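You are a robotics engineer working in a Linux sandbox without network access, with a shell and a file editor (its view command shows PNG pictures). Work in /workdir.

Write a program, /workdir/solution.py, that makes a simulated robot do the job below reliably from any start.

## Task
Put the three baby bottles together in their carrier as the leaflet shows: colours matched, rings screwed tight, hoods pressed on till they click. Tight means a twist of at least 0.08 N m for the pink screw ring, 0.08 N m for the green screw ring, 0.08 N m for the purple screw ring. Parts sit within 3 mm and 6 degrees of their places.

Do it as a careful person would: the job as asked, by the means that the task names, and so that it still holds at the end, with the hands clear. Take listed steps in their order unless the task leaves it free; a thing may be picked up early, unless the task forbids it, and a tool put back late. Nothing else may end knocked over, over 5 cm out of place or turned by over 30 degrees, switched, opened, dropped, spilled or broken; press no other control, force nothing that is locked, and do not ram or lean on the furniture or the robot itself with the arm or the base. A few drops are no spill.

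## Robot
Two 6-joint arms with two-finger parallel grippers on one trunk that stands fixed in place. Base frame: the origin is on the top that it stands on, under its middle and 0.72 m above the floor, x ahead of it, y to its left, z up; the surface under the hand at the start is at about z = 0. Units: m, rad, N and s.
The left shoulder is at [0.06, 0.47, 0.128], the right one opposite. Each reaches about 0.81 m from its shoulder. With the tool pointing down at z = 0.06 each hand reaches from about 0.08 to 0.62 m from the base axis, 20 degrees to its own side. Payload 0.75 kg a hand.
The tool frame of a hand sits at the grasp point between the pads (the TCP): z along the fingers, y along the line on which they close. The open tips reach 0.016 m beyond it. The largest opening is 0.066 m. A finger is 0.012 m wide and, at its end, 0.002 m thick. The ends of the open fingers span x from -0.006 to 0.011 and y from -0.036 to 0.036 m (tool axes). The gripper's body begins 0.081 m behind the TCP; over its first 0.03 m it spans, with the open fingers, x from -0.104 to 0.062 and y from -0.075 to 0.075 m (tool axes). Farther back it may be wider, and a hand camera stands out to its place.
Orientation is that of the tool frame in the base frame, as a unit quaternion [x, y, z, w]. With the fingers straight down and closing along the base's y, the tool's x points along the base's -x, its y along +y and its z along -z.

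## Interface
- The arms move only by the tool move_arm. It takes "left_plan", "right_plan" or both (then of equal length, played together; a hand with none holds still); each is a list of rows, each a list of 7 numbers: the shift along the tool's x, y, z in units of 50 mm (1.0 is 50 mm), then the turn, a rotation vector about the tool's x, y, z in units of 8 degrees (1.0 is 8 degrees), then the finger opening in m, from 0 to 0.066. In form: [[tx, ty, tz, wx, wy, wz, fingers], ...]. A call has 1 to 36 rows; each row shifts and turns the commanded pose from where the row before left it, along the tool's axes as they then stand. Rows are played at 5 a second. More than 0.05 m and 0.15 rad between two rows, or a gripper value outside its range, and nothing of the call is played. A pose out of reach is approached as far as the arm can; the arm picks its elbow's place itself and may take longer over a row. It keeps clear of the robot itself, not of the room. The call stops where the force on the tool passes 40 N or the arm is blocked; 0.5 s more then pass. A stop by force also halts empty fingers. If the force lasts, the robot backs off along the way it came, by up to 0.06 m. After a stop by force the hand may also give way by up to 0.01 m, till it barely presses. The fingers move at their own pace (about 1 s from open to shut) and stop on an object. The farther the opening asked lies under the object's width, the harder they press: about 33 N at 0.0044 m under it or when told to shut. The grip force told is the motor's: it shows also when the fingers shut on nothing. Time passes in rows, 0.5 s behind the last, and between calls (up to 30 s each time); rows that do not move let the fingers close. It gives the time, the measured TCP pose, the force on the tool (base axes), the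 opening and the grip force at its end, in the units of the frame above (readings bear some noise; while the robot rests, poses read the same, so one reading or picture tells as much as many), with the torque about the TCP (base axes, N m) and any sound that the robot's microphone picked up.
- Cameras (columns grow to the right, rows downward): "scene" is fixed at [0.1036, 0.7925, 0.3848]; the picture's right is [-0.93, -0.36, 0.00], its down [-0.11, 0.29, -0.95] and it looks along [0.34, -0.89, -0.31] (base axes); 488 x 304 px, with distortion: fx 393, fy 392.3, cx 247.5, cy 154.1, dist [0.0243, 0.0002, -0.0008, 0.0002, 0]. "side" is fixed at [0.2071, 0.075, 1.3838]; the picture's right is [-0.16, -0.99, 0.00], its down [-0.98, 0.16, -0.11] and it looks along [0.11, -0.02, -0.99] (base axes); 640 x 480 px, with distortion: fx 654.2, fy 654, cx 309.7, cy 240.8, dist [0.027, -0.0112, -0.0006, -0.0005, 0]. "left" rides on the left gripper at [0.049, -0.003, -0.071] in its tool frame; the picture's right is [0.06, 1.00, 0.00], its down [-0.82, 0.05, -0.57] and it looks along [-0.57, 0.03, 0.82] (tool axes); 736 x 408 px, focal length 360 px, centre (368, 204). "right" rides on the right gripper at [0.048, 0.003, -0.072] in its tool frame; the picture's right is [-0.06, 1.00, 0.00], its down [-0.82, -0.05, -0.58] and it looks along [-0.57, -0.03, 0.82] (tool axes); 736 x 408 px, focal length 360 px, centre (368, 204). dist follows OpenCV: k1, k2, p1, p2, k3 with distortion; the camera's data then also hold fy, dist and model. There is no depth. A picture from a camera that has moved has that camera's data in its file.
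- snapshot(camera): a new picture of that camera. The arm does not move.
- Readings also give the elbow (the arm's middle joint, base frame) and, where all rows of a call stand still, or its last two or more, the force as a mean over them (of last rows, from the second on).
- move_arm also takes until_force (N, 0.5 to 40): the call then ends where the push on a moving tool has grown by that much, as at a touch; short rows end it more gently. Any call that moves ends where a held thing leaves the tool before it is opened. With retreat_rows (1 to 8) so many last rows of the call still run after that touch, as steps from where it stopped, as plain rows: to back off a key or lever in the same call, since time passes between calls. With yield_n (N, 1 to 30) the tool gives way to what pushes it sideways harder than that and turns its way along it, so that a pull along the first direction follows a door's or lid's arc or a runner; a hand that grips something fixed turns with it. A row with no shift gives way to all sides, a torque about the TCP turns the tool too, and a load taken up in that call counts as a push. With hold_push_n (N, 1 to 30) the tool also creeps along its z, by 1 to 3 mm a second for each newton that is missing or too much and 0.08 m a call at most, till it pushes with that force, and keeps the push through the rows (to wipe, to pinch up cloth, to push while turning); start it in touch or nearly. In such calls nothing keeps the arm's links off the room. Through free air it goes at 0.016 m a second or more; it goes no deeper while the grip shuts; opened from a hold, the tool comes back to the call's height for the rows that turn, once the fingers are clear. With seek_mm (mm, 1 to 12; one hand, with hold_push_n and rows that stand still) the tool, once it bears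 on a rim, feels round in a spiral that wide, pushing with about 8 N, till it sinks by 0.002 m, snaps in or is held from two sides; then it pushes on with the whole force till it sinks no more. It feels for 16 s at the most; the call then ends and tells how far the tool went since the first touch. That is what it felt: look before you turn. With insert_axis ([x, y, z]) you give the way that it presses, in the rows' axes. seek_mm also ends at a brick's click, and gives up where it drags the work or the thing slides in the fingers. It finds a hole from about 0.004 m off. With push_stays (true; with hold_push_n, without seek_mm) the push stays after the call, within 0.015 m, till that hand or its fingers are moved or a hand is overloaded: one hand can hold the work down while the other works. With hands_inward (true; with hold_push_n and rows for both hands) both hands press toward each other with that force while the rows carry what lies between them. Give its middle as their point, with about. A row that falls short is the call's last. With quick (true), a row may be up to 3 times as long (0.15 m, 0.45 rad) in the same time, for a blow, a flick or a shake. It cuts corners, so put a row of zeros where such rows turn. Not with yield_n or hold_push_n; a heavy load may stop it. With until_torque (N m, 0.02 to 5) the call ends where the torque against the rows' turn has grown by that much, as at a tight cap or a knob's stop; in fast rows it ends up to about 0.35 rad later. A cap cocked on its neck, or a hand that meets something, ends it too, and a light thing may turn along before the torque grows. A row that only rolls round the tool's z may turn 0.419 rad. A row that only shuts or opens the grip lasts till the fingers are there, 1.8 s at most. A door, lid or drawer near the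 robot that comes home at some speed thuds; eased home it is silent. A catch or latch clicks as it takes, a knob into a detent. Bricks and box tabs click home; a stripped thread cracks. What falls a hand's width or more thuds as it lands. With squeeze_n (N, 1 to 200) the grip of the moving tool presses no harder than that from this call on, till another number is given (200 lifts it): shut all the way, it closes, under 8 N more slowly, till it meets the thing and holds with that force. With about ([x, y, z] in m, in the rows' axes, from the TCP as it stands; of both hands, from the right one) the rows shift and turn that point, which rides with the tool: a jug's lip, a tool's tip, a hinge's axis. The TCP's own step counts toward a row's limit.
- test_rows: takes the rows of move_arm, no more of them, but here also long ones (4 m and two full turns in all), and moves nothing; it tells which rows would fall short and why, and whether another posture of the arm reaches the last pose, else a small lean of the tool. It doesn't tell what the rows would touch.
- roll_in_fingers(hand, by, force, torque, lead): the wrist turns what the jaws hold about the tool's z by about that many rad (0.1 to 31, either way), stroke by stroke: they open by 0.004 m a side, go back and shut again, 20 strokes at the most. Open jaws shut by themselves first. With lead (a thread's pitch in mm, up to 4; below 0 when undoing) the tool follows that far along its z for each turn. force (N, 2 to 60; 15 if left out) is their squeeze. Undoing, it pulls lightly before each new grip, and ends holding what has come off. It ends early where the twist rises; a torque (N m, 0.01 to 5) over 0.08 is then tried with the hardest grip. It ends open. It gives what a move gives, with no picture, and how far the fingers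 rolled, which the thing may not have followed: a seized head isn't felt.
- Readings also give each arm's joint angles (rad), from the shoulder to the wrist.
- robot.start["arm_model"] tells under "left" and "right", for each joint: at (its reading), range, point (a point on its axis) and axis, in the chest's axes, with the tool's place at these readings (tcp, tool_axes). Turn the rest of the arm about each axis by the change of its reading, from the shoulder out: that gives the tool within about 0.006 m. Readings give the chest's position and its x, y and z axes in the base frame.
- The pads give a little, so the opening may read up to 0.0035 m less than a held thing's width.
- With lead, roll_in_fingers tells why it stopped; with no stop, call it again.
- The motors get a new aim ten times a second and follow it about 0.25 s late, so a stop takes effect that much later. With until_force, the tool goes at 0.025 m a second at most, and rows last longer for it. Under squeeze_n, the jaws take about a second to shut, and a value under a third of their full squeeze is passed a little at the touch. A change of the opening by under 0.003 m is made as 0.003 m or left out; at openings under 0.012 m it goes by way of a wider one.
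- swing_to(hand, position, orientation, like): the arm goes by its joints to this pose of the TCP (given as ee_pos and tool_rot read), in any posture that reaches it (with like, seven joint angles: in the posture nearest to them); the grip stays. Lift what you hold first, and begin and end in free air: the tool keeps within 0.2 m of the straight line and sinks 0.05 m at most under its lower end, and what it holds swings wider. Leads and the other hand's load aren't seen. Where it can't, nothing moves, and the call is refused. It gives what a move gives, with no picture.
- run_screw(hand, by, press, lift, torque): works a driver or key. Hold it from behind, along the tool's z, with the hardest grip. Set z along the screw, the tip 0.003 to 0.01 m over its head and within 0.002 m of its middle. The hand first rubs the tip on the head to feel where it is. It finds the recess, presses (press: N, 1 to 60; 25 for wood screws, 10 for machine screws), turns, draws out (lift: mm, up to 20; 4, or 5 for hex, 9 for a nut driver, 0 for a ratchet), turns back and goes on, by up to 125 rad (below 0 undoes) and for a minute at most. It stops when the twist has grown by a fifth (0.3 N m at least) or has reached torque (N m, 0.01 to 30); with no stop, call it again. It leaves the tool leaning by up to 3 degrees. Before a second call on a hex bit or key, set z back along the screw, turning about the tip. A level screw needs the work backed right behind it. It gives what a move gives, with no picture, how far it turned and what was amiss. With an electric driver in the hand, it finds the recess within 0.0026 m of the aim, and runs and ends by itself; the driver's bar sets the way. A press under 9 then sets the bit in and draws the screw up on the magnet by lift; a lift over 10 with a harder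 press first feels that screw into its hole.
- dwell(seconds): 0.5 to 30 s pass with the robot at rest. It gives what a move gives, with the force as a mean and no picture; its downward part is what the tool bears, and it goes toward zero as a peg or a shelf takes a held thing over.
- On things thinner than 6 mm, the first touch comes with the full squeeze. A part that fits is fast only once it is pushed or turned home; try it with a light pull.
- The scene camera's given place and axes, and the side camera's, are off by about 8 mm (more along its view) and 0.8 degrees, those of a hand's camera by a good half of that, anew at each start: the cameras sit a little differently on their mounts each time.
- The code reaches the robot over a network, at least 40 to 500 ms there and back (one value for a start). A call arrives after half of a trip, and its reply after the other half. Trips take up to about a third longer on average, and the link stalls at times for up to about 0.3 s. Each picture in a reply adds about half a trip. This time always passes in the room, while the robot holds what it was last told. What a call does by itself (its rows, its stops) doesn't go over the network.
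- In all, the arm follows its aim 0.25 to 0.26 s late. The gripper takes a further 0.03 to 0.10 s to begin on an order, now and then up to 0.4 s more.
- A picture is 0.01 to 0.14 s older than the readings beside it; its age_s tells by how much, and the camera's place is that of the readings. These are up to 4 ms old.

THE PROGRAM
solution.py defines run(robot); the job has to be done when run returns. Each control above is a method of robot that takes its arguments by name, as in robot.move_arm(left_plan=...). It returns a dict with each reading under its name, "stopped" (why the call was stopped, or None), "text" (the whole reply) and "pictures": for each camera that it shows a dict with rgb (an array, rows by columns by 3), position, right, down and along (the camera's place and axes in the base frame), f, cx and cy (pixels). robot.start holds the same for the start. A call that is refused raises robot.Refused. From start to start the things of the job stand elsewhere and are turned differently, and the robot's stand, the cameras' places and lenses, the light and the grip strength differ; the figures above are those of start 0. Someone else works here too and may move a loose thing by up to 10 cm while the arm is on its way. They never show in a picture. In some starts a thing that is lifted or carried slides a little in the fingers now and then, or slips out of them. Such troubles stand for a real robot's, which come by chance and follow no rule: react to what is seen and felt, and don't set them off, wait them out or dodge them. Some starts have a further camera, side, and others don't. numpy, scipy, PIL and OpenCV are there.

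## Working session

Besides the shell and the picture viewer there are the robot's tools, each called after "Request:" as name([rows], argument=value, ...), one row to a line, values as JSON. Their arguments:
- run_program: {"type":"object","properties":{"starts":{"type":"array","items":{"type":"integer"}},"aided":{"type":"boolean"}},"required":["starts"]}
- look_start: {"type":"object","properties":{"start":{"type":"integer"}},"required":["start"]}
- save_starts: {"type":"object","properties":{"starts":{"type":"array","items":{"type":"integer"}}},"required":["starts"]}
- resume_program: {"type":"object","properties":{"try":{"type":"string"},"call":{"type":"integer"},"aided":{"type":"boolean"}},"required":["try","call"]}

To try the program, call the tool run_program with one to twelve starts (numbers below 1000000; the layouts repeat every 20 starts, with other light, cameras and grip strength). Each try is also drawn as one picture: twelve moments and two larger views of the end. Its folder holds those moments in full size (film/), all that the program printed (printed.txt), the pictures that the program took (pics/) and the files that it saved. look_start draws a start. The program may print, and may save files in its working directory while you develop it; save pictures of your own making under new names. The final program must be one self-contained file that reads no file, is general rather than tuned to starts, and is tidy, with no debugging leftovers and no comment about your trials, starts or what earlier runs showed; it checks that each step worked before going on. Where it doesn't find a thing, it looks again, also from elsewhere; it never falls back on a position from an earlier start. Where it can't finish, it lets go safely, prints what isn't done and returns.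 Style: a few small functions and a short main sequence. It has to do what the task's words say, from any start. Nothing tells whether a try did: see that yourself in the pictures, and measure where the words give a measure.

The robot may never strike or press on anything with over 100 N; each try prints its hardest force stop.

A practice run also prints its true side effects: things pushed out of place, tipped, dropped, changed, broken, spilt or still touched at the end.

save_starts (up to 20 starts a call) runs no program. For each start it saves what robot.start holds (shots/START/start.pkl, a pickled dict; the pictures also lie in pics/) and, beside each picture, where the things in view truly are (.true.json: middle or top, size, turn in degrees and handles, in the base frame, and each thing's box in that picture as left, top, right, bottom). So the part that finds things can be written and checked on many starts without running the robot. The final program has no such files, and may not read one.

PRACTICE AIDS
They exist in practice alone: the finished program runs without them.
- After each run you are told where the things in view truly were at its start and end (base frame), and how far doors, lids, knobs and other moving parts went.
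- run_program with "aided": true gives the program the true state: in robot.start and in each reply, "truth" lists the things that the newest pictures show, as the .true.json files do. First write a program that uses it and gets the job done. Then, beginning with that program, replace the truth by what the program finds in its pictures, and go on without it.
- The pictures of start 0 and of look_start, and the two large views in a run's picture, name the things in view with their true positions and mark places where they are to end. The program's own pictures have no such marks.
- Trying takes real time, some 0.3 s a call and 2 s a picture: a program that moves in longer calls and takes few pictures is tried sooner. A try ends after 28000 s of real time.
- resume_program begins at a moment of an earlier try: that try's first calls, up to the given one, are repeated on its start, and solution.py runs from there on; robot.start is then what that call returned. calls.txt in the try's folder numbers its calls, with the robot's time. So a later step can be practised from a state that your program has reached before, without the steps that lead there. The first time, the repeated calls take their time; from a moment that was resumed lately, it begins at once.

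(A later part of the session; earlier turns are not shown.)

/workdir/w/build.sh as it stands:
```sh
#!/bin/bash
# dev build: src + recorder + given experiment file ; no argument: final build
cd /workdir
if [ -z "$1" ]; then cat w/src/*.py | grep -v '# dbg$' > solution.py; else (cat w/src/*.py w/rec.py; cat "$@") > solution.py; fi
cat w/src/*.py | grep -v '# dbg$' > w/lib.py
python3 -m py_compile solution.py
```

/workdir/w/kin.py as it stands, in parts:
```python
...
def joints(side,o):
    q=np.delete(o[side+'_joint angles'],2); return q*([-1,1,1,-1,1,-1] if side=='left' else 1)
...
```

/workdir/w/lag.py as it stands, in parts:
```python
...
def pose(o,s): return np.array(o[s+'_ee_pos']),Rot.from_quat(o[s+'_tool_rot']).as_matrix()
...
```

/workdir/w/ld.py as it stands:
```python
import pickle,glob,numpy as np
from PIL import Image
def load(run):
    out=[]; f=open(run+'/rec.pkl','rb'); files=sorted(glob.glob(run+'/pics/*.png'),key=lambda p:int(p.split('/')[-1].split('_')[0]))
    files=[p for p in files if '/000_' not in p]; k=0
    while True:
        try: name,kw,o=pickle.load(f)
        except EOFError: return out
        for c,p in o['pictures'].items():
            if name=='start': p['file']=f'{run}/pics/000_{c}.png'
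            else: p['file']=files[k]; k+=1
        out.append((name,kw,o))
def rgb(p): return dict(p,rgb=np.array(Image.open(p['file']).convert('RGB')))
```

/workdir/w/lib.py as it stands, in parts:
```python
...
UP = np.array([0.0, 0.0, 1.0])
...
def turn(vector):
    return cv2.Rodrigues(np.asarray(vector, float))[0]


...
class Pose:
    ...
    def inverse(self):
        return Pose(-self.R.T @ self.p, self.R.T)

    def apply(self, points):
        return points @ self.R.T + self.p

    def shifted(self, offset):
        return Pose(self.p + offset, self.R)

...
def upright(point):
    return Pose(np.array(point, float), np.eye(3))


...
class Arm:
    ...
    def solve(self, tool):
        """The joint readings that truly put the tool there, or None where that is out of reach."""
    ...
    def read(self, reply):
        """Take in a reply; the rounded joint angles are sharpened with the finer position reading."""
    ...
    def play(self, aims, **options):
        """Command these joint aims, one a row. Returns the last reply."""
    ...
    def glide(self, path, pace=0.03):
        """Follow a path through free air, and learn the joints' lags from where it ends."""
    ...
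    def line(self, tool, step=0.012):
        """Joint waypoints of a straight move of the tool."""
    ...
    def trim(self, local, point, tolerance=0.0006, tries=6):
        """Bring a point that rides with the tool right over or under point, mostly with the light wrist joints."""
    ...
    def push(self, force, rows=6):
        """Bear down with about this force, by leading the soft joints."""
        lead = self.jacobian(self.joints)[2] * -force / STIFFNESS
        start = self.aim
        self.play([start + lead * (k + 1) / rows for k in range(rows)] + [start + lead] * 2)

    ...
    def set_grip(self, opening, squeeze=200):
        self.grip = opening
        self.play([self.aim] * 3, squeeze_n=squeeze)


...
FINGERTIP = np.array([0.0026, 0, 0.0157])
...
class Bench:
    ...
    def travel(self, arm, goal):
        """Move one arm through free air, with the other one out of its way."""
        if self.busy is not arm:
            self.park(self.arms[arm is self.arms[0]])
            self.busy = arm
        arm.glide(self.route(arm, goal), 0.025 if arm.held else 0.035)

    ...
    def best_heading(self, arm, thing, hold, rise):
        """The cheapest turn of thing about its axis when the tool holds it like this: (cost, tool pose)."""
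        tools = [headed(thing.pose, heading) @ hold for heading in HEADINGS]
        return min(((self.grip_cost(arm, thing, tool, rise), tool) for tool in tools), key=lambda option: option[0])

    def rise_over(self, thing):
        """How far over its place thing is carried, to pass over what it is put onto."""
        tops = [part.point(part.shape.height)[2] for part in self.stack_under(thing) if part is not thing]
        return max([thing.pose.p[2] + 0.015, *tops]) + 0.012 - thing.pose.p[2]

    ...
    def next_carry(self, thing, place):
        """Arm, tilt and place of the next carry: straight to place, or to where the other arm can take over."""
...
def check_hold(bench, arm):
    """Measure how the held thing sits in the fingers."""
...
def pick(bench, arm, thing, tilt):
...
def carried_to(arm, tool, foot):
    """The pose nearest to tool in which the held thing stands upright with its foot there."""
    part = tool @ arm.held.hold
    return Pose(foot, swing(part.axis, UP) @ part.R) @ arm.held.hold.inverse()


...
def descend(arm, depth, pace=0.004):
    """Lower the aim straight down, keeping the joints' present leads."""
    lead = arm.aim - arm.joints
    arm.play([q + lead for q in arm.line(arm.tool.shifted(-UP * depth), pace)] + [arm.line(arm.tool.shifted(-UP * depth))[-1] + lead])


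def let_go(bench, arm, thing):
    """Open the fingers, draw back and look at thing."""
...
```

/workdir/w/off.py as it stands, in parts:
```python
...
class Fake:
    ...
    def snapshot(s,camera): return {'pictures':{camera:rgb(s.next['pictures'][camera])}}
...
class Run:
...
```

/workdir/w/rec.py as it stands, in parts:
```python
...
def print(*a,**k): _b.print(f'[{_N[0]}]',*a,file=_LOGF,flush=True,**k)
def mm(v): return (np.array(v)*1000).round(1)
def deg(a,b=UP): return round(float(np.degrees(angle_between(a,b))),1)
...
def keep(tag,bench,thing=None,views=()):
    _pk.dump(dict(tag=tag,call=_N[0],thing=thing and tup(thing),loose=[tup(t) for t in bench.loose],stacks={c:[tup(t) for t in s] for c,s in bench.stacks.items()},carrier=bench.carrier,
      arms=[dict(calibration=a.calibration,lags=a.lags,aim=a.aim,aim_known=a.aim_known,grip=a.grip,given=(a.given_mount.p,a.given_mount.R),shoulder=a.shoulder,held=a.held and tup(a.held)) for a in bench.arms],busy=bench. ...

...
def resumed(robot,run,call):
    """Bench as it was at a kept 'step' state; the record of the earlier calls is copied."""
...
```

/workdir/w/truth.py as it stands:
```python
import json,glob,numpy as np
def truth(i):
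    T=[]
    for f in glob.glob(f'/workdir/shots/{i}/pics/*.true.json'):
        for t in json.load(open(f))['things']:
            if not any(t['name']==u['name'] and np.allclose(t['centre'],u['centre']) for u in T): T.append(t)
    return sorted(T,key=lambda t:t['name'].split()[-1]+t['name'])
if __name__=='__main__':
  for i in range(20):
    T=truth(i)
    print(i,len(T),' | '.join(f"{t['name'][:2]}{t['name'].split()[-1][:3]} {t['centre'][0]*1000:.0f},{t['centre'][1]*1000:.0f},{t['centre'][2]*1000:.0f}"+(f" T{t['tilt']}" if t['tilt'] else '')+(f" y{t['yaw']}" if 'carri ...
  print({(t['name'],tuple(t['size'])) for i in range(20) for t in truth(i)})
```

```bash
cd /workdir; cat runs/012_start0/log.txt
```

```text
[343] [ 1.8 -0.1 23.8] [384.5 -99.3 175.3]
[344]       truth valve [384, -98, 122] -78 t0 | teat [384, -99, 144] 56 t0 | bottle [385, -98, 68] 70 t0 | ring [384, -99, 128] -29 t8
[345]    push [ -0.4  -3.1 -60.8] 0.5 roll 3.1 lag -1.8 F [-1.0, 0.1, 2.8] Tz -0.06 open 48.4 15.1 
[346]       truth valve [383, -99, 122] -74 t1 | teat [383, -101, 144] 58 t1 | bottle [385, -99, 68] 70 t1 | ring [384, -100, 127] -29 t4
[347]    push [ -0.1  -3.  -61.4] 0.6 roll 3.1 lag -1.8 F [1.3, 4.1, 6.3] Tz -0.11 open 48.4 14.5 
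[348]       truth valve [383, -100, 122] -74 t2 | teat [383, -101, 144] 57 t2 | bottle [385, -99, 69] 70 t2 | ring [384, -100, 126] -29 t2
[349]    turn [ -0.8  -3.  -61.8] 0.4 roll 29.5 lag 8.6 F [2.6, 2.3, 5.4] Tz 0.13 open 48.4 14.0 
[350]       truth valve [383, -99, 122] -77 t2 | teat [382, -101, 144] 55 t2 | bottle [385, -99, 69] 68 t2 | ring [383, -100, 126] -56 t2
[351]    turn [ -1.1  -2.2 -62.1] 0.4 roll 59.8 lag 3.2 F [-2.3, -1.4, 3.4] Tz 0.12 open 48.4 14.4 
[352]       truth valve [383, -99, 122] -77 t1 | teat [382, -100, 144] 54 t1 | bottle [384, -99, 68] 67 t1 | ring [383, -99, 125] -86 t1
[353]    turn [ -0.   -1.5 -62.8] 0.3 roll 89.4 lag 10.8 F [-5.0, -7.7, -1.6] Tz 0.15 open 48.3 14.0 
[354]       truth valve [384, -98, 122] -78 t1 | teat [383, -99, 144] 54 t1 | bottle [385, -99, 68] 66 t1 | ring [384, -99, 125] -116 t1
[357]    open [  3.   -4.3 -63.7] 0.3 roll -89.7 lag -4.8 F [2.1, 3.0, 0.3] Tz -0.09 open 62.2 0.0 
[358]       truth valve [386, -98, 122] -78 t0 | teat [385, -99, 144] 54 t0 | bottle [385, -99, 68] 66 t0 | ring [385, -99, 125] -116 t0
[359]    shut [  3.2  -3.7 -63.7] 0.5 roll -89.9 lag -1.8 F [7.5, 8.9, 3.9] Tz 0.01 open 48.3 13.1 
[360]    turn [  1.8  -4.6 -63.8] 0.5 roll -45.4 lag 6.6 F [2.5, 3.1, 0.5] Tz 0.08 open 48.3 13.2 
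[361]       truth valve [385, -99, 122] -104 t0 | teat [385, -100, 144] 27 t0 | bottle [385, -99, 68] 40 t0 | ring [385, -99, 125] -161 t0
[362]    turn [ -0.1  -4.7 -63.9] 0.3 roll -0.3 lag 5.0 F [-0.6, -1.6, -0.5] Tz 0.11 open 48.3 12.9 
[363]       truth valve [385, -100, 122] -149 t0 | teat [384, -100, 144] -18 t0 | bottle [385, -99, 68] -5 t0 | ring [385, -100, 125] 154 t0
[364]    turn [ -1.7  -2.8 -62.9] 0.4 roll 44.6 lag 7.4 F [-3.5, -4.0, 0.6] Tz 0.15 open 48.3 12.4 
[365]       truth valve [385, -100, 123] 166 t1 | teat [384, -99, 145] -63 t1 | bottle [385, -99, 69] -50 t1 | ring [385, -100, 126] 109 t1
[366]    turn [ -0.6  -0.5 -62.8] 0.5 roll 89.2 lag 13.8 F [3.3, 4.2, 1.0] Tz 0.12 open 48.3 12.3 
[367]       truth valve [385, -100, 123] 145 t1 | teat [385, -99, 145] -84 t1 | bottle [386, -99, 70] -71 t1 | ring [385, -100, 126] 65 t1
[369]    open [  2.6  -4.7 -63. ] 0.2 roll -89.8 lag -3.8 F [-1.8, -0.5, -1.1] Tz -0.12 open 62.2 0.1 
[370]       truth valve [386, -98, 122] 144 t0 | teat [385, -97, 144] -84 t0 | bottle [386, -98, 68] -72 t0 | ring [386, -98, 124] 64 t0
[371]    shut [  2.2  -3.8 -62.8] 0.5 roll -90.0 lag 0.2 F [-3.8, -4.4, 0.6] Tz -0.07 open 48.3 12.9 
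[372]    turn [  1.5  -4.9 -62.8] 0.3 roll -45.2 lag 3.6 F [-0.8, -2.0, 0.3] Tz 0.08 open 48.3 12.7 
[373]       truth valve [385, -99, 122] 100 t1 | teat [385, -98, 144] -129 t1 | bottle [385, -99, 68] -117 t1 | ring [385, -99, 125] 19 t1
[374]    turn [ -0.6  -4.3 -62.9] 0.4 roll -0.3 lag 5.0 F [1.6, 1.8, 0.4] Tz 0.12 open 48.3 12.7 
[375]       truth valve [385, -99, 122] 55 t0 | teat [386, -99, 144] -173 t0 | bottle [385, -99, 68] -161 t0 | ring [385, -99, 125] -26 t0
[376]    turn [ -1.6  -2.8 -62.5] 0.4 roll 44.5 lag 8.4 F [-4.2, -4.9, -0.6] Tz 0.13 open 48.3 13.0 
[377]       truth valve [385, -100, 122] 10 t0 | teat [386, -100, 144] 142 t0 | bottle [385, -99, 69] 154 t0 | ring [385, -99, 125] -70 t0
[378]    turn [ -0.6  -0.6 -62.5] 0.5 roll 89.3 lag 11.8 F [0.9, 3.0, 0.2] Tz 0.09 open 48.3 12.8 
[379]       truth valve [385, -100, 122] -19 t1 | teat [386, -101, 145] 113 t1 | bottle [385, -99, 69] 125 t1 | ring [385, -100, 125] -115 t1
[381]    open [  1.8  -3.7 -63.3] 0.5 roll -89.8 lag -3.8 F [1.6, 2.8, -0.9] Tz -0.1 open 62.2 0.1 
[382]       truth valve [385, -98, 122] -19 t0 | teat [386, -98, 144] 112 t0 | bottle [385, -98, 68] 125 t0 | ring [385, -98, 124] -115 t0
[383]    shut [  2.2  -4.1 -63.2] 0.3 roll -89.9 lag -1.8 F [-6.1, -6.5, 0.1] Tz 0.03 open 48.3 12.6 
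[384]    turn [  1.3  -4.6 -63.2] 0.5 roll -45.5 lag 8.6 F [1.7, 1.5, -0.2] Tz 0.09 open 48.3 12.6 
[385]       truth valve [385, -98, 122] -63 t0 | teat [385, -99, 144] 68 t0 | bottle [385, -99, 68] 80 t0 | ring [385, -99, 124] -160 t0
[386]    turn [ -0.5  -4.7 -62.6] 0.3 roll -0.5 lag 9.0 F [-0.3, -1.6, -0.1] Tz 0.12 open 48.3 12.5 
[387]       truth valve [386, -99, 122] -100 t0 | teat [385, -100, 144] 32 t0 | bottle [385, -99, 69] 44 t0 | ring [385, -99, 125] 155 t0
[388]    turn [ -0.9  -2.5 -62.8] 0.6 roll 44.3 lag 12.4 F [1.2, 2.1, 0.3] Tz 0.08 open 48.3 12.6 
[389]       truth valve [386, -100, 122] -144 t1 | teat [386, -100, 144] -13 t1 | bottle [386, -98, 69] -1 t1 | ring [386, -99, 125] 110 t1
[390]    turn [ -0.6  -1.5 -63. ] 0.4 roll 89.8 lag 3.8 F [-0.9, -0.6, 0.1] Tz 0.12 open 48.3 12.4 
[391]       truth valve [386, -101, 122] 177 t1 | teat [385, -101, 144] -51 t1 | bottle [386, -99, 68] -39 t1 | ring [386, -100, 124] 65 t1
[393]    open [  1.5  -3.9 -62.9] 0.5 roll -90.2 lag 3.2 F [-1.4, -0.8, -1.5] Tz -0.11 open 62.2 0.0 
[394]       truth valve [386, -99, 122] 177 t0 | teat [386, -98, 144] -51 t0 | bottle [386, -98, 68] -39 t0 | ring [386, -98, 124] 65 t0
[395]    shut [  2.5  -4.  -62.8] 0.4 roll -90.2 lag 3.2 F [0.2, 1.5, 0.5] Tz -0.03 open 48.3 12.9 
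[396]    turn [  0.7  -4.5 -62.8] 0.5 roll -45.7 lag 12.6 F [4.1, 4.8, 1.3] Tz 0.13 open 48.3 12.2 
[397]       truth valve [384, -100, 122] 135 t1 | teat [384, -99, 144] -94 t1 | bottle [385, -99, 68] -81 t1 | ring [384, -100, 124] 20 t1
[398]    turn [ -1.3  -4.3 -62.8] 0.4 roll -0.5 lag 9.0 F [-1.9, -2.0, 0.6] Tz 0.11 open 48.3 13.4 
[399]       truth valve [384, -100, 122] 95 t1 | teat [384, -99, 144] -133 t1 | bottle [385, -99, 69] -121 t1 | ring [384, -99, 124] -25 t1
[400]    turn [ -2.5  -1.8 -62.1] 0.6 roll 44.4 lag 10.4 F [0.4, -0.3, -0.3] Tz 0.1 open 48.3 12.8 
[401]       truth valve [383, -99, 123] 55 t1 | teat [384, -99, 145] -173 t1 | bottle [384, -99, 69] -161 t1 | ring [384, -99, 125] -70 t1
[402]    turn [ -0.9  -0.1 -62.2] 0.7 roll 89.6 lag 6.8 F [1.8, 3.3, 2.0] Tz 0.09 open 48.3 13.0 
[403]       truth valve [384, -98, 123] 10 t0 | teat [385, -99, 145] 142 t0 | bottle [385, -99, 69] 154 t0 | ring [385, -99, 125] -115 t0
[405]    open [  2.7  -2.8 -62.9] 0.7 roll -89.9 lag -1.8 F [2.6, 2.8, 1.6] Tz -0.12 open 62.2 0.1 
[406]       truth valve [385, -99, 122] 10 t0 | teat [386, -99, 144] 141 t0 | bottle [385, -99, 68] 154 t0 | ring [385, -99, 124] -116 t0
[407]    shut [  2.4  -3.7 -62.6] 0.5 roll -89.9 lag -1.8 F [4.5, 6.8, 3.4] Tz -0.08 open 48.4 13.0 
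[408]    turn [  0.9  -4.9 -62.6] 0.4 roll -45.6 lag 10.6 F [-3.9, -4.8, -0.4] Tz 0.1 open 48.4 13.0 
[409]       truth valve [384, -100, 122] -21 t1 | teat [384, -101, 144] 111 t1 | bottle [385, -99, 68] 123 t1 | ring [384, -100, 124] -160 t1
[410]    turn [ -1.1  -4.4 -62.4] 0.4 roll -0.6 lag 10.0 F [-0.7, -1.0, 0.3] Tz 0.09 open 48.3 11.9 
[411]       truth valve [384, -99, 122] -47 t1 | teat [383, -101, 144] 85 t1 | bottle [385, -99, 69] 98 t1 | ring [384, -100, 124] 155 t1
[412]    turn [ -2.   -2.5 -62.6] 0.5 roll 44.2 lag 14.4 F [2.5, 2.8, -0.7] Tz 0.09 open 48.3 12.8 
[413]       truth valve [384, -99, 122] -91 t1 | teat [383, -100, 144] 40 t1 | bottle [385, -99, 69] 53 t1 | ring [384, -99, 124] 110 t1
[414]    turn [ -1.2  -0.8 -62.5] 0.5 roll 89.2 lag 13.8 F [1.5, 1.6, 0.0] Tz 0.1 open 48.3 12.7 
[415]       truth valve [385, -99, 122] -127 t1 | teat [383, -99, 144] 4 t1 | bottle [385, -99, 69] 17 t1 | ring [384, -99, 124] 65 t1
[417]    open [  2.7  -3.3 -62.1] 0.6 roll -90.0 lag 0.2 F [1.9, 2.0, 1.5] Tz -0.08 open 62.2 0.1 
[418]       truth valve [386, -99, 122] -128 t0 | teat [385, -99, 144] 4 t0 | bottle [385, -99, 68] 17 t0 | ring [385, -99, 124] 65 t0
[419]    shut [  2.5  -3.7 -62.9] 0.5 roll -90.0 lag 0.2 F [-6.1, -5.6, -0.1] Tz 0.0 open 48.4 12.8 
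```

```bash
cd /workdir/w
cat > xs.py <<'E'

def status(arm,tag,place,local=np.zeros(3)):
    t=arm.tool; r=arm.reply
    print('  ',tag,mm(t.apply(local)-place),deg(t.axis,-UP),'roll',round(np.degrees(arm.joints[5])),'lag',mm(arm.aim[5]-arm.joints[5]),'F',r[f'{arm.side}_contact_force'],'Tz',r[f'{arm.side}_wrist_torque'][2],'open',mm(arm.opening),r[f'{arm.side}_grip_force'],r['stopped'] or '',end=' ')

def tell(robot,camera,y):
    o=robot.snapshot(camera=camera); T=o.get('truth',[]); T=T['things'] if isinstance(T,dict) else T
    D={t['name'].split()[-1]:t for t in T if abs(t['centre'][0]-.385)<.02 and abs(t['centre'][1]-y)<.02}
    _b.print('||',' | '.join(f"{k} {[round(c*1000) for c in t['centre']]} {t['yaw']:.0f} t{t['tilt']}" for k,t in D.items() if k in ('ring','bottle','hood')),'rel',(D['bottle']['yaw']-D['ring']['yaw'])%360 if 'ring' in D and 'bottle' in D else '',file=_LOGF,flush=True)

def roll_to(arm,degrees,step=12):
    a=arm.aim.copy(); b=a.copy(); b[5]=np.radians(degrees); n=int(abs(b[5]-a[5])/np.radians(step))+1
    arm.play([a+(b-a)*(k+1)/n for k in range(n)]+[b])
E
cat > x5.py <<'E'

def run(robot):
    bench=resumed(robot,'012_start0',359); robot=bench.robot
    try:
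        arm=bench.arms[1]; place=np.r_[bench.stacks['purple'][1].pose.p[:2],0.135]
        arm.set_grip(0.062)
        for stroke,force in enumerate((10,15,15,20,20,20)):
            arm.trim(np.zeros(3),place,0.0005); status(arm,'trim',place); arm.set_grip(0,30); base=arm.aim.copy()
            arm.push(force,4); status(arm,f'push {force}',place); tell(robot,'right',-.098)
            for d in (-45,0,45,90):
                roll_to(arm,d); status(arm,'turn',place); tell(robot,'right',-.098)
            base[5]=arm.aim[5]; arm.play([(arm.aim+base)/2,base]); status(arm,'ease',place)
            arm.set_grip(0.062); roll_to(arm,-90,20); status(arm,'open',place); tell(robot,'right',-.098)
            keep('step',bench)
    except Exception: print(traceback.format_exc())
E
./build.sh w/xs.py w/x5.py
```

```text
(no output)
```

Request:
resume_program(try="012_start0", call=359, aided=true)

```text
start 0: the program ran to its end; ended at 638 s after 108 calls; force stops 0; side effects: none; picture: runs/013_start0/film.png
truly, at the start (base frame, m): pink baby bottle middle [0.378, 0.329, 0.06], turned 96.0 degrees; air valve middle [0.29, 0.102, 0.021], turned -95.0 degrees; rubber teat middle [0.188, -0.073, 0.025], turned 162.0 degrees; green baby bottle middle [0.508, 0.31, 0.06], turned -66.0 degrees; air valve middle [0.134, 0.166, 0.013], turned -31.0 degrees; rubber teat middle [0.175, 0.008, 0.021], turned -76.0 degrees; purple baby bottle middle [0.381, 0.196, 0.06], turned 102.0 degrees; air valve middle [0.22, 0.273, 0.021], turned -133.0 degrees; rubber teat middle [0.221, 0.103, 0.029], turned 169.0 degrees; pink screw ring middle [0.5, -0.215, 0.02], turned -94.0 degrees; pink bottle hood middle [0.479, -0.33, 0.031], turned -77.0 degrees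; green screw ring middle [0.4, -0.215, 0.02], turned -92.0 degrees; green bottle hood middle [0.389, -0.331, 0.031], turned -48.0 degrees; purple screw ring middle [0.298, -0.266, 0.02], turned -25.0 degrees; purple bottle hood middle [0.189, -0.183, 0.028], turned -33.0 degrees; bottle carrier middle [0.385, -0.01, 0.026], turned -90.0 degrees
truly, at the end (base frame, m): pink baby bottle middle [0.384, 0.078, 0.068], turned 50.0 degrees; rubber teat middle [0.384, -0.098, 0.144], turned 151.0 degrees; green baby bottle middle [0.385, -0.01, 0.068], turned -109.0 degrees; air valve middle [0.386, -0.01, 0.122], turned -15.0 degrees; rubber teat middle [0.175, 0.008, 0.021], turned -76.0 degrees; purple baby bottle middle [0.384, -0.098, 0.068], turned 163.0 degrees; air valve middle [0.383, 0.078, 0.122], turned -132.0 degrees; rubber teat middle [0.387, -0.01, 0.144], turned 160.0 degrees; pink screw ring middle [0.5, -0.215, 0.02], turned -94.0 degrees; pink bottle hood middle [0.479, -0.33, 0.031], turned -77.0 degrees; green screw ring middle [0.4, -0.215, 0.02], turned -92.0 degrees; green bottle hood middle [0.389, -0.331, 0.031], turned -48.0 degrees; purple screw ring middle [0.384, -0.098, 0.121], turned -116.0 degrees; purple bottle hood middle [0.188, -0.183, 0.028], turned -33.0 degrees; bottle carrier middle [0.385, -0.01, 0.026], turned -90.0 degrees; grey work board middle [0.385, -0.01, 0.007], turned -90.0 degrees
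```

```bash
cd /workdir; sed 's/ \[\([0-9]*\)\]    /\n[\1] /g' runs/013_start0/log.txt
```

```text
[366]    trim [ 0.3 -0.1  0.5] 0.9 roll -90 lag 2.2 F [1.2, 0.3, -1.0] Tz 0.0 open 62.2 0.0 
[368] push 10 [-0.1 -0.3  0.3] 0.9 roll -90 lag 2.2 F [6.6, 6.8, 11.0] Tz -0.01 open 47.9 33.0  || bottle [385, -99, 68] 66 t0 | ring [385, -99, 124] -116 t0 rel 182.0
[370]    turn [ 0.9 -0.3  0.4] 0.8 roll -45 lag 6.6 F [-5.4, -6.3, 3.8] Tz 0.12 open 47.9 32.9  || bottle [385, -99, 68] 66 t0 | ring [385, -100, 124] -161 t1 rel 227.0
[372]    turn [ 1.  -1.3 -0.1] 0.6 roll -1 lag 9.0 F [-3.8, -4.3, 4.4] Tz 0.11 open 47.9 32.6  || bottle [384, -99, 68] 66 t1 | ring [385, -100, 124] 154 t1 rel 272.0
[374]    turn [ 1.1 -2.1 -0.3] 0.5 roll 44 lag 12.4 F [1.6, 1.8, 7.4] Tz 0.11 open 47.9 33.6  || bottle [384, -99, 68] 65 t1 | ring [384, -100, 124] 109 t1 rel 316.0
[376]    turn [ 0.7 -2.4 -0.6] 0.5 roll 90 lag 4.8 F [0.9, 0.5, 6.9] Tz 0.08 open 47.9 32.7  || bottle [384, -99, 68] 64 t1 | ring [384, -100, 123] 64 t1 rel 0.0
[378]    ease [ 0.5 -2.4 -0. ] 0.5 roll 90 lag 4.8 F [-6.2, -6.4, -0.8] Tz 0.03 open 47.9 33.1 
[380] open [ 0.7 -0.5  1.7] 0.9 roll -90 lag -3.8 F [2.6, 2.9, 1.0] Tz -0.1 open 61.9 0.1  || bottle [385, -97, 68] 63 t0 | ring [385, -97, 123] 63 t0 rel 0.0
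[384]    trim [-0.1  0.1  1. ] 1.1 roll -90 lag 0.2 F [1.2, 0.3, 0.2] Tz 0.05 open 61.9 0.1 
[386] push 15 [-1.   0.4  0.6] 1.3 roll -90 lag 2.2 F [6.4, 8.0, 15.0] Tz 0.06 open 48.0 33.0  || bottle [384, -98, 68] 64 t1 | ring [384, -99, 123] 64 t1 rel 0.0
[388]    turn [0.2 0.2 0.2] 1.3 roll -45 lag 6.6 F [0.9, 0.3, 10.1] Tz 0.11 open 48.0 33.3  || bottle [384, -99, 68] 63 t0 | ring [384, -99, 123] 19 t0 rel 44.0
[390]    turn [ 0.9 -0.8 -0.3] 1.2 roll -1 lag 10.0 F [2.4, 3.1, 11.3] Tz 0.13 open 47.9 32.9  || bottle [384, -99, 68] 63 t1 | ring [384, -100, 122] -26 t1 rel 89.0
[392]    turn [ 0.6 -1.6 -0.7] 1.1 roll 45 lag 1.4 F [-2.6, -4.7, 8.9] Tz 0.08 open 47.9 33.1  || bottle [384, -99, 68] 62 t1 | ring [383, -100, 122] -72 t1 rel 134.0
[394]    turn [ 0.8 -1.8 -1.2] 1.1 roll 90 lag 6.8 F [1.6, -0.6, 10.8] Tz 0.08 open 47.9 32.4  || bottle [384, -99, 68] 62 t0 | ring [384, -99, 122] -117 t0 rel 179.0
[396]    ease [ 0.8 -1.7 -0.9] 1.1 roll 90 lag 6.8 F [2.8, 0.9, -0.2] Tz 0.09 open 47.9 32.9 
[398] open [-0.4 -1.3 -0.1] 1.2 roll -90 lag 0.2 F [-1.7, -1.8, -3.0] Tz -0.11 open 61.9 0.0  || bottle [384, -99, 68] 62 t0 | ring [384, -99, 122] -117 t0 rel 179.0
[401]    trim [ 0.2 -0.4  0.3] 1.3 roll -90 lag 0.2 F [-0.8, -1.7, -1.6] Tz -0.07 open 61.9 0.1 
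[403] push 15 [ 0.1  0.4 -0.2] 1.5 roll -90 lag 2.2 F [2.2, 1.6, 13.6] Tz -0.09 open 47.9 33.2  || bottle [384, -98, 68] 62 t0 | ring [384, -98, 121] -117 t0 rel 179.0
[405]    turn [ 0.4 -0.1 -0.9] 1.3 roll -45 lag 8.6 F [-3.5, -5.0, 7.8] Tz 0.1 open 47.9 33.2  || bottle [384, -98, 68] 62 t0 | ring [384, -98, 121] -162 t0 rel 224.0
[407]    turn [ 0.3 -0.6 -1.3] 1.2 roll -1 lag 12.0 F [-2.4, -5.7, 9.5] Tz 0.14 open 47.9 32.9  || bottle [384, -98, 68] 60 t1 | ring [384, -99, 121] 153 t1 rel 267.0
[409]    turn [ 1.2 -1.3 -1.6] 1.1 roll 44 lag 10.4 F [0.2, -1.2, 9.4] Tz 0.2 open 47.9 32.9  || bottle [385, -99, 68] 27 t0 | ring [385, -99, 121] 108 t0 rel 279.0
[411]    turn [ 0.   0.1 -1.6] 1.5 roll 89 lag 17.8 F [3.6, 2.9, 11.1] Tz 0.22 open 47.9 33.1  || bottle [384, -98, 68] -17 t0 | ring [384, -98, 121] 64 t0 rel 279.0
[413]    ease [-0.   0.  -1.3] 1.6 roll 89 lag 10.8 F [-0.8, -2.1, -0.5] Tz 0.07 open 47.9 33.4 
[415] open [-0.1  1.1  0.1] 1.7 roll -90 lag 2.2 F [3.5, 3.3, 0.9] Tz -0.09 open 61.9 0.0  || bottle [384, -98, 68] -17 t0 | ring [384, -98, 121] 63 t0 rel 280.0
[422]    trim [0.4 0.2 0.4] 1.4 roll -90 lag 3.2 F [2.9, 3.0, 0.4] Tz 0.05 open 61.9 0.1 
[424] push 20 [-0.3  0.1 -0.5] 1.3 roll -90 lag 3.2 F [1.0, 0.2, 15.9] Tz 0.0 open 47.9 33.0  || bottle [384, -98, 68] -18 t0 | ring [383, -98, 121] 63 t0 rel 279.0
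[426]    turn [-0.3 -0.1 -0.9] 1.2 roll -46 lag 15.6 F [0.3, -1.5, 15.7] Tz 0.24 open 47.9 32.6  || bottle [384, -98, 68] -62 t0 | ring [384, -98, 121] 19 t0 rel 279.0
[428]    turn [ 0.2 -1.3 -1.2] 1.0 roll -1 lag 16.0 F [6.3, 5.0, 18.1] Tz 0.28 open 47.9 32.9  || bottle [384, -99, 68] -107 t0 | ring [384, -99, 121] -26 t0 rel 279.0
[430]    turn [-0.  -1.1 -1.3] 1.1 roll 44 lag 15.4 F [-2.4, -4.5, 14.7] Tz 0.24 open 47.9 33.1  || bottle [385, -99, 68] -152 t0 | ring [384, -99, 121] -71 t0 rel 279.0
[432]    turn [-0.1 -0.2 -1.5] 1.2 roll 89 lag 15.8 F [4.7, 4.5, 17.6] Tz 0.21 open 47.9 33.0  || bottle [384, -99, 68] 163 t0 | ring [384, -99, 121] -116 t0 rel 279.0
[434]    ease [-0.3 -0.3 -1.1] 1.2 roll 89 lag 8.8 F [-2.9, -5.2, 0.2] Tz 0.03 open 47.9 32.9 
[436] open [ 0.3  0.1 -0.1] 1.2 roll -90 lag -3.8 F [-0.2, -0.3, -1.9] Tz -0.09 open 61.9 0.0  || bottle [384, -99, 68] 163 t0 | ring [384, -99, 121] -116 t0 rel 279.0
[437]    trim [ 0.3  0.1 -0.1] 1.2 roll -90 lag -3.8 F [-0.2, -0.3, -1.9] Tz -0.09 open 61.9 0.0 
[439] push 20 [-0.   0.1 -0.7] 1.3 roll -90 lag 2.2 F [0.0, 0.7, 14.2] Tz 0.03 open 47.9 33.0  || bottle [384, -98, 68] 163 t0 | ring [384, -98, 121] -116 t0 rel 279.0
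[441]    turn [-0.2 -0.8 -0.9] 1.2 roll -46 lag 19.6 F [0.9, -0.7, 15.8] Tz 0.22 open 47.9 32.4  || bottle [384, -99, 68] 119 t0 | ring [384, -99, 121] -160 t0 rel 279.0
[443]    turn [ 0.8 -1.2 -1.3] 1.1 roll -1 lag 19.0 F [-1.1, -2.7, 14.5] Tz 0.29 open 48.0 33.2  || bottle [385, -99, 68] 74 t0 | ring [385, -99, 121] 155 t0 rel 279.0
[445]    turn [ 0.4 -1.3 -1.4] 1.0 roll 44 lag 15.4 F [0.1, -1.8, 15.5] Tz 0.24 open 48.0 33.0  || bottle [384, -99, 68] 29 t0 | ring [384, -99, 121] 109 t0 rel 280.0
[447]    turn [-0.2  0.2 -1.5] 1.4 roll 89 lag 18.8 F [-0.9, -2.5, 13.5] Tz 0.23 open 48.0 33.0  || bottle [384, -98, 68] -16 t0 | ring [384, -98, 121] 65 t0 rel 279.0
[449]    ease [-0.5  0.1 -0. ] 1.5 roll 89 lag 8.8 F [-5.1, -6.6, 0.1] Tz 0.07 open 47.9 32.8 
[451] open [0.2 0.5 0.3] 1.4 roll -90 lag -3.8 F [-0.1, -0.4, -0.6] Tz -0.08 open 61.9 0.2  || bottle [384, -98, 68] -17 t0 | ring [384, -98, 121] 64 t0 rel 279.0
[452]    trim [0.2 0.5 0.3] 1.4 roll -90 lag -3.8 F [-0.1, -0.4, -0.6] Tz -0.08 open 61.9 0.2 
[454] push 20 [-0.1 -0.  -0.8] 1.2 roll -90 lag 3.2 F [3.9, 3.5, 18.0] Tz 0.0 open 47.9 33.1  || bottle [384, -98, 68] -17 t0 | ring [384, -98, 121] 64 t0 rel 279.0
[456]    turn [-0.3 -0.9 -1.1] 1.2 roll -46 lag 15.6 F [-2.8, -3.0, 13.9] Tz 0.26 open 47.9 32.7  || bottle [384, -99, 68] -61 t0 | ring [384, -99, 121] 19 t0 rel 280.0
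[458]    turn [ 0.6 -1.2 -1.1] 0.9 roll -1 lag 19.0 F [4.4, 4.2, 18.8] Tz 0.26 open 47.9 33.1  || bottle [385, -99, 68] -106 t0 | ring [385, -99, 121] -25 t0 rel 279.0
[460]    turn [ 0.1 -1.2 -1.3] 1.0 roll 44 lag 19.4 F [-2.5, -3.8, 14.3] Tz 0.23 open 47.9 32.8  || bottle [384, -99, 68] -151 t0 | ring [384, -99, 121] -70 t0 rel 279.0
[462]    turn [-0.2 -0.  -1.4] 1.3 roll 89 lag 17.8 F [5.6, 5.2, 18.2] Tz 0.22 open 47.9 32.8  || bottle [384, -98, 68] 164 t0 | ring [384, -98, 121] -115 t0 rel 279.0
[464]    ease [-0.4  0.1 -1.1] 1.2 roll 89 lag 8.8 F [3.5, 4.8, 1.6] Tz -0.02 open 47.9 33.0 
[466] open [-0.3  0.4  0.3] 1.3 roll -90 lag 2.2 F [0.2, 1.2, 0.2] Tz -0.13 open 61.9 0.1  || bottle [384, -98, 68] 163 t0 | ring [384, -98, 121] -116 t0 rel 279.0
```

```bash
cd /workdir/w
cat > x6.py <<'E'

def run(robot):
    bench=resumed(robot,'013_start0',466); robot=bench.robot
    try:
        arm=bench.arms[1]; ring=arm.held; colour='purple'
        ring.pose=upright(np.r_[bench.stacks['purple'][1].pose.p[:2],0.11])
        let_go(bench,arm,ring); bench.loose.remove(ring); bench.stacks[colour].append(ring)
        keep('step',bench)
        thing=next(t for t in bench.loose if t.kind=='hood' and t.colour==colour)
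        place=upright(ring.pose.p+UP*0.017)
        cost,arm,tilt,goal=bench.next_carry(thing,place); print(cost,arm.side,tilt)
        pick(bench,arm,thing,tilt)
        thing.pose=place; rise=bench.rise_over(thing)
        cost,tool=bench.best_heading(arm,thing,thing.hold.inverse(),rise)
        bench.travel(arm,arm.solve(tool.shifted(UP*rise))); check_hold(bench,arm)
        for h in (0.03,0.01):
            arm.glide(arm.line(carried_to(arm,tool,place.p+UP*h)),0.012); arm.trim(thing.hold.p,place.p); status(arm,'at',place.p,thing.hold.p); tell(robot,'right',-.098)
        keep('step',bench)
        descend(arm,0.006); status(arm,'down',place.p,thing.hold.p); tell(robot,'right',-.098); base=arm.aim.copy()
        for k in range(10):
            arm.push(3,2); status(arm,f'push {3*k+3}',place.p,thing.hold.p); tell(robot,'right',-.098)
        arm.play([base+(arm.aim-base)*t for t in (.7,.3,0)]); status(arm,'ease',place.p,thing.hold.p); tell(robot,'right',-.098)
        let_go(bench,arm,thing); tell(robot,'right',-.098)
    except Exception: print(traceback.format_exc())
E
./build.sh w/xs.py w/x6.py
```

```text
(no output)
```

Request:
resume_program(try="013_start0", call=466, aided=true)

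```text
start 0: the program crashed; ended at 637 s after 0 calls; force stops 0; side effects: none; picture: runs/014_start0/film.png
truly, at the start (base frame, m): pink baby bottle middle [0.378, 0.329, 0.06], turned 96.0 degrees; air valve middle [0.29, 0.102, 0.021], turned -95.0 degrees; rubber teat middle [0.188, -0.073, 0.025], turned 162.0 degrees; green baby bottle middle [0.508, 0.31, 0.06], turned -66.0 degrees; air valve middle [0.134, 0.166, 0.013], turned -31.0 degrees; rubber teat middle [0.175, 0.008, 0.021], turned -76.0 degrees; purple baby bottle middle [0.381, 0.196, 0.06], turned 102.0 degrees; air valve middle [0.22, 0.273, 0.021], turned -133.0 degrees; rubber teat middle [0.221, 0.103, 0.029], turned 169.0 degrees; pink screw ring middle [0.5, -0.215, 0.02], turned -94.0 degrees; pink bottle hood middle [0.479, -0.33, 0.031], turned -77.0 degrees; green screw ring middle [0.4, -0.215, 0.02], turned -92.0 degrees; green bottle hood middle [0.389, -0.331, 0.031], turned -48.0 degrees; purple screw ring middle [0.298, -0.266, 0.02], turned -25.0 degrees; purple bottle hood middle [0.189, -0.183, 0.028], turned -33.0 degrees; bottle carrier middle [0.385, -0.01, 0.026], turned -90.0 degrees
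truly, at the end (base frame, m): pink baby bottle middle [0.384, 0.078, 0.068], turned 50.0 degrees; rubber teat middle [0.384, -0.098, 0.144], turned 151.0 degrees; green baby bottle middle [0.385, -0.01, 0.068], turned -109.0 degrees; air valve middle [0.386, -0.01, 0.122], turned -15.0 degrees; rubber teat middle [0.175, 0.008, 0.021], turned -76.0 degrees; purple baby bottle middle [0.384, -0.098, 0.068], turned 163.0 degrees; air valve middle [0.383, 0.078, 0.122], turned -132.0 degrees; rubber teat middle [0.387, -0.01, 0.144], turned 160.0 degrees; pink screw ring middle [0.5, -0.215, 0.02], turned -94.0 degrees; pink bottle hood middle [0.479, -0.33, 0.031], turned -77.0 degrees; green screw ring middle [0.4, -0.215, 0.02], turned -92.0 degrees; green bottle hood middle [0.389, -0.331, 0.031], turned -48.0 degrees; purple screw ring middle [0.384, -0.098, 0.121], turned -116.0 degrees; purple bottle hood middle [0.188, -0.183, 0.028], turned -33.0 degrees; bottle carrier middle [0.385, -0.01, 0.026], turned -90.0 degrees; grey work board middle [0.385, -0.01, 0.007], turned -90.0 degrees
Traceback (most recent call last):
  File "solution.py", line 1269, in run
    bench=resumed(robot,'013_start0',466); robot=bench.robot
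  File "solution.py", line 1243, in resumed
    R=_loads(f'/workdir/runs/{run}/rec.pkl')[:call+1]; st=[s for s in _loads(f'/workdir/runs/{run}/state.pkl') if s['call']==call and s['tag']=='step'][-1]
                                                          ~~~~~~~~~~~~~~~~~~~~~~~~~~~~~~~~~~~~~~~~~~~~~~~~~~~~~~~~~~~~~~~~~~~~~~~~~~~~~~~~~~~~~~~~~~~~~^^^^
IndexError: list index out of range
```

```bash
cd /workdir; sed 's/ \[\([0-9]*\)\]    /\n[\1] /g' runs/014_start0/log.txt
```

```text
(no output)
```

```bash
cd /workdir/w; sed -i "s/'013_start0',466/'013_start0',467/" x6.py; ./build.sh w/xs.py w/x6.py
```

```text
(no output)
```

Request:
resume_program(try="013_start0", call=467, aided=true)

```text
start 0: the program ran to its end; ended at 692 s after 56 calls; force stops 0; side effects: none; picture: runs/015_start0/film.png
truly, at the start (base frame, m): pink baby bottle middle [0.378, 0.329, 0.06], turned 96.0 degrees; air valve middle [0.29, 0.102, 0.021], turned -95.0 degrees; rubber teat middle [0.188, -0.073, 0.025], turned 162.0 degrees; green baby bottle middle [0.508, 0.31, 0.06], turned -66.0 degrees; air valve middle [0.134, 0.166, 0.013], turned -31.0 degrees; rubber teat middle [0.175, 0.008, 0.021], turned -76.0 degrees; purple baby bottle middle [0.381, 0.196, 0.06], turned 102.0 degrees; air valve middle [0.22, 0.273, 0.021], turned -133.0 degrees; rubber teat middle [0.221, 0.103, 0.029], turned 169.0 degrees; pink screw ring middle [0.5, -0.215, 0.02], turned -94.0 degrees; pink bottle hood middle [0.479, -0.33, 0.031], turned -77.0 degrees; green screw ring middle [0.4, -0.215, 0.02], turned -92.0 degrees; green bottle hood middle [0.389, -0.331, 0.031], turned -48.0 degrees; purple screw ring middle [0.298, -0.266, 0.02], turned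 -25.0 degrees; purple bottle hood middle [0.189, -0.183, 0.028], turned -33.0 degrees; bottle carrier middle [0.385, -0.01, 0.026], turned -90.0 degrees
truly, at the end (base frame, m): pink baby bottle middle [0.384, 0.078, 0.068], turned 50.0 degrees; rubber teat middle [0.385, -0.098, 0.144], turned 149.0 degrees; green baby bottle middle [0.385, -0.01, 0.068], turned -109.0 degrees; air valve middle [0.386, -0.01, 0.122], turned -15.0 degrees; rubber teat middle [0.175, 0.008, 0.021], turned -76.0 degrees; purple baby bottle middle [0.384, -0.098, 0.068], turned 162.0 degrees; air valve middle [0.383, 0.078, 0.122], turned -132.0 degrees; rubber teat middle [0.387, -0.01, 0.144], turned 160.0 degrees; pink screw ring middle [0.5, -0.215, 0.02], turned -94.0 degrees; pink bottle hood middle [0.479, -0.33, 0.031], turned -77.0 degrees; green screw ring middle [0.4, -0.215, 0.02], turned -92.0 degrees; green bottle hood middle [0.389, -0.331, 0.031], turned -48.0 degrees; purple screw ring middle [0.384, -0.098, 0.121], turned -117.0 degrees; purple bottle hood middle [0.379, -0.106, 0.153], turned -81.0 degrees; bottle carrier middle [0.385, -0.01, 0.026], turned -90.0 degrees; grey work board middle [0.385, -0.01, 0.007], turned -90.0 degrees
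```

```bash
cd /workdir; sed 's/ \[\([0-9]*\)\]    /\n[\1] /g' runs/015_start0/log.txt
```

```text
[472]   locate purple ring 0.83 [ 384.5 -100.7  109.9] moved [-0.3 -0.1 -0.1] 0.8
[472] 0.13927010215025218 right 0
[474]   locate purple hood 0.94 [ 192.8 -183.6    6.8] moved [-2.5 -0.1  0.2] 12.6
[476]   locate purple hood 0.94 [ 193.  -183.5    6.6] moved [ 0.3  0.  -0.2] 12.6
[479]   at grip [0.1 0.3 0.7] 0.1
[480]   gripped 48.8 12.6
[482]   hold purple hood 0.79 48.8 [ 1.4 -0.  -0.6] 0.2
[484]   hold purple hood 0.84 48.8 [-0.4 -0.4  1.5] 1.4
[488]    at [ 0.5  0.2 27.3] 0.9 roll 3 lag 9.7 F [11.5, 14.4, 3.9] Tz 0.11 open 48.8 12.6  || bottle [384, -98, 68] 163 t0 | ring [384, -98, 121] -116 t0 | hood [384, -98, 178] -77 t1 rel 279.0
[492]    at [-0.2 -0.1  8.2] 1.5 roll 2 lag 6.7 F [9.7, 13.7, 2.2] Tz -0.09 open 48.8 12.3  || bottle [384, -98, 68] 163 t0 | ring [384, -98, 121] -116 t0 | hood [383, -99, 159] -77 t1 rel 279.0
[494]    down [ 0.8 -1.7  4.9] 1.0 roll 2 lag 6.2 F [7.7, 8.5, 1.2] Tz 0.01 open 48.8 12.8  || bottle [384, -98, 68] 163 t0 | ring [384, -98, 121] -116 t0 | hood [384, -100, 155] -77 t1 rel 279.0
[496]    push 3 [-0.  -3.   4.5] 1.0 roll 2 lag 6.2 F [-1.2, -2.3, -1.0] Tz -0.05 open 48.8 12.8  || bottle [383, -98, 68] 163 t1 | ring [383, -99, 121] -116 t1 | hood [383, -102, 155] -77 t1 rel 279.0
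[498]    push 6 [-0.  -3.1  4.4] 1.0 roll 2 lag 6.2 F [2.2, 2.9, 4.0] Tz -0.05 open 48.8 12.5  || bottle [384, -98, 68] 163 t0 | ring [384, -98, 121] -116 t0 | hood [383, -102, 155] -77 t1 rel 279.0
[500]    push 9 [ 0.1 -2.8  4.2] 1.0 roll 2 lag 6.2 F [5.5, 7.4, 8.1] Tz -0.06 open 48.8 12.3  || bottle [384, -98, 68] 163 t0 | ring [384, -98, 121] -116 t0 | hood [383, -101, 155] -77 t1 rel 279.0
[502]    push 12 [-0.1 -2.8  4.1] 1.1 roll 2 lag 6.2 F [4.1, 4.4, 11.2] Tz -0.03 open 48.8 12.8  || bottle [384, -98, 68] 163 t0 | ring [384, -98, 121] -116 t0 | hood [383, -102, 155] -77 t2 rel 279.0
[504]    push 15 [-0.8 -3.6  3.9] 1.2 roll 2 lag 6.2 F [-2.0, -1.6, 9.3] Tz -0.02 open 48.8 13.3  || bottle [383, -98, 68] 163 t0 | ring [383, -98, 121] -116 t0 | hood [383, -102, 155] -77 t2 rel 279.0
[506]    push 18 [-1.9 -4.6  1.6] 1.6 roll 2 lag 6.2 F [-3.5, -4.7, 8.3] Tz 0.01 open 48.9 14.0  || bottle [383, -98, 68] 163 t0 | ring [383, -98, 121] -117 t0 | hood [382, -103, 154] -77 t6 rel 280.0
[508]    push 21 [-2.2 -5.  -1.1] 1.8 roll 2 lag 6.2 F [-2.1, -2.0, 9.2] Tz 0.01 open 48.8 12.8  || bottle [383, -98, 68] 162 t0 | ring [383, -98, 121] -117 t0 | hood [382, -104, 154] -79 t7 rel 279.0
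[510]    push 24 [-2.7 -5.6 -3.8] 2.1 roll 2 lag 6.2 F [-4.3, -5.6, 10.7] Tz -0.01 open 48.1 15.5  || bottle [383, -98, 68] 162 t0 | ring [383, -98, 121] -117 t0 | hood [381, -104, 154] -81 t5 rel 279.0
[512]    push 27 [-3.  -6.1 -4.6] 2.4 roll 2 lag 6.2 F [-3.5, -5.5, 13.6] Tz 0.02 open 48.3 15.6  || bottle [383, -98, 68] 162 t0 | ring [383, -98, 121] -117 t0 | hood [381, -105, 154] -81 t7 rel 279.0
[514]    push 30 [ -4.4  -7.  -14.7] 3.3 roll 2 lag 6.2 F [5.7, 6.2, 14.0] Tz 0.07 open 48.3 13.0  || bottle [383, -98, 68] 162 t0 | ring [383, -98, 121] -117 t0 | hood [380, -108, 153] -82 t15 rel 279.0
[516]    ease [-0.6 -4.1 -2.1] 1.5 roll 2 lag 6.2 F [3.1, 6.0, -3.0] Tz 0.01 open 48.3 13.0  || bottle [384, -98, 68] 162 t0 | ring [384, -98, 121] -117 t0 | hood [383, -106, 166] -82 t17 rel 279.0
[522]   locate purple hood 0.06 [ 386.3 -100.4  172.5] moved [ 0.3 -0.2  0.8] 0.1
|| bottle [384, -98, 68] 162 t0 | ring [384, -98, 121] -117 t0 | hood [379, -106, 153] -81 t12 rel 279.0
```

```bash
cd /workdir/w; cat > jt.py <<'E'
# jt.py RUN side first last : joints, commanded pose increments
from off import *
r=Run(sys.argv[1]); a=r.arms[sys.argv[2]=='right']; c0,c1=int(sys.argv[3]),int(sys.argv[4])
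np.set_printoptions(precision=1,suppress=True,linewidth=200)
cmd=None; prev=None; cal=a.calibration.copy()
def ik(p):
    a.calibration=0*cal; q=a.solve(p); a.calibration=cal; return q
for k,(name,kw,o) in enumerate(r.R[:c1+1]):
    if name=='swing_to' and kw['hand']==a.side: cmd=Pose(np.array(kw['position']),Rotation.from_quat(kw['orientation']).as_matrix())
    if name=='move_arm' and a.side+'_plan' in kw and cmd is not None:
        for row in kw[a.side+'_plan']: cmd=cmd@Pose(np.array(row[:3])*.05,turn(np.radians(np.array(row[3:6])*8)))
        if k>=c0:
            a.read(o); q=ik(cmd)
            if prev is not None: print(k,len(kw[a.side+'_plan']),'daim',(q-prev[1])*1e3,'dq',(a.joints-prev[0])*1e3,'lead',(q-a.joints)*1e3,'dtip',(a.tool.apply(FINGERTIP)-prev[2])*1e3)
            prev=(a.joints.copy(),q,a.tool.apply(FINGERTIP))
E
python3 jt.py ../runs/015_start0 right 483 516; python3 jt.py ../runs/015_start0 right 328 342
```

```text
Traceback (most recent call last):
  File "/workdir/w/jt.py", line 3, in <module>
    r=Run(sys.argv[1]); a=r.arms[sys.argv[2]=='right']; c0,c1=int(sys.argv[3]),int(sys.argv[4])
  File "/workdir/w/off.py", line 46, in __init__
    s.dir=run if '/' in run else glob.glob(f'/workdir/runs/{run}')[0]; s.R=load(s.dir); s.S=states(s.dir); s.f=Fake(s.R[0][2]); s.arms=[Arm(s.f,'left'),Arm(s.f,'right')]
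                                                                           ~~~~^^^^^^^
  File "/workdir/w/ld.py", line 11, in load
    else: p['file']=files[k]; k+=1
                    ~~~~~^^^
IndexError: list index out of range
Traceback (most recent call last):
  File "/workdir/w/jt.py", line 3, in <module>
    r=Run(sys.argv[1]); a=r.arms[sys.argv[2]=='right']; c0,c1=int(sys.argv[3]),int(sys.argv[4])
  File "/workdir/w/off.py", line 46, in __init__
    s.dir=run if '/' in run else glob.glob(f'/workdir/runs/{run}')[0]; s.R=load(s.dir); s.S=states(s.dir); s.f=Fake(s.R[0][2]); s.arms=[Arm(s.f,'left'),Arm(s.f,'right')]
                                                                           ~~~~^^^^^^^
  File "/workdir/w/ld.py", line 11, in load
    else: p['file']=files[k]; k+=1
                    ~~~~~^^^
IndexError: list index out of range
```

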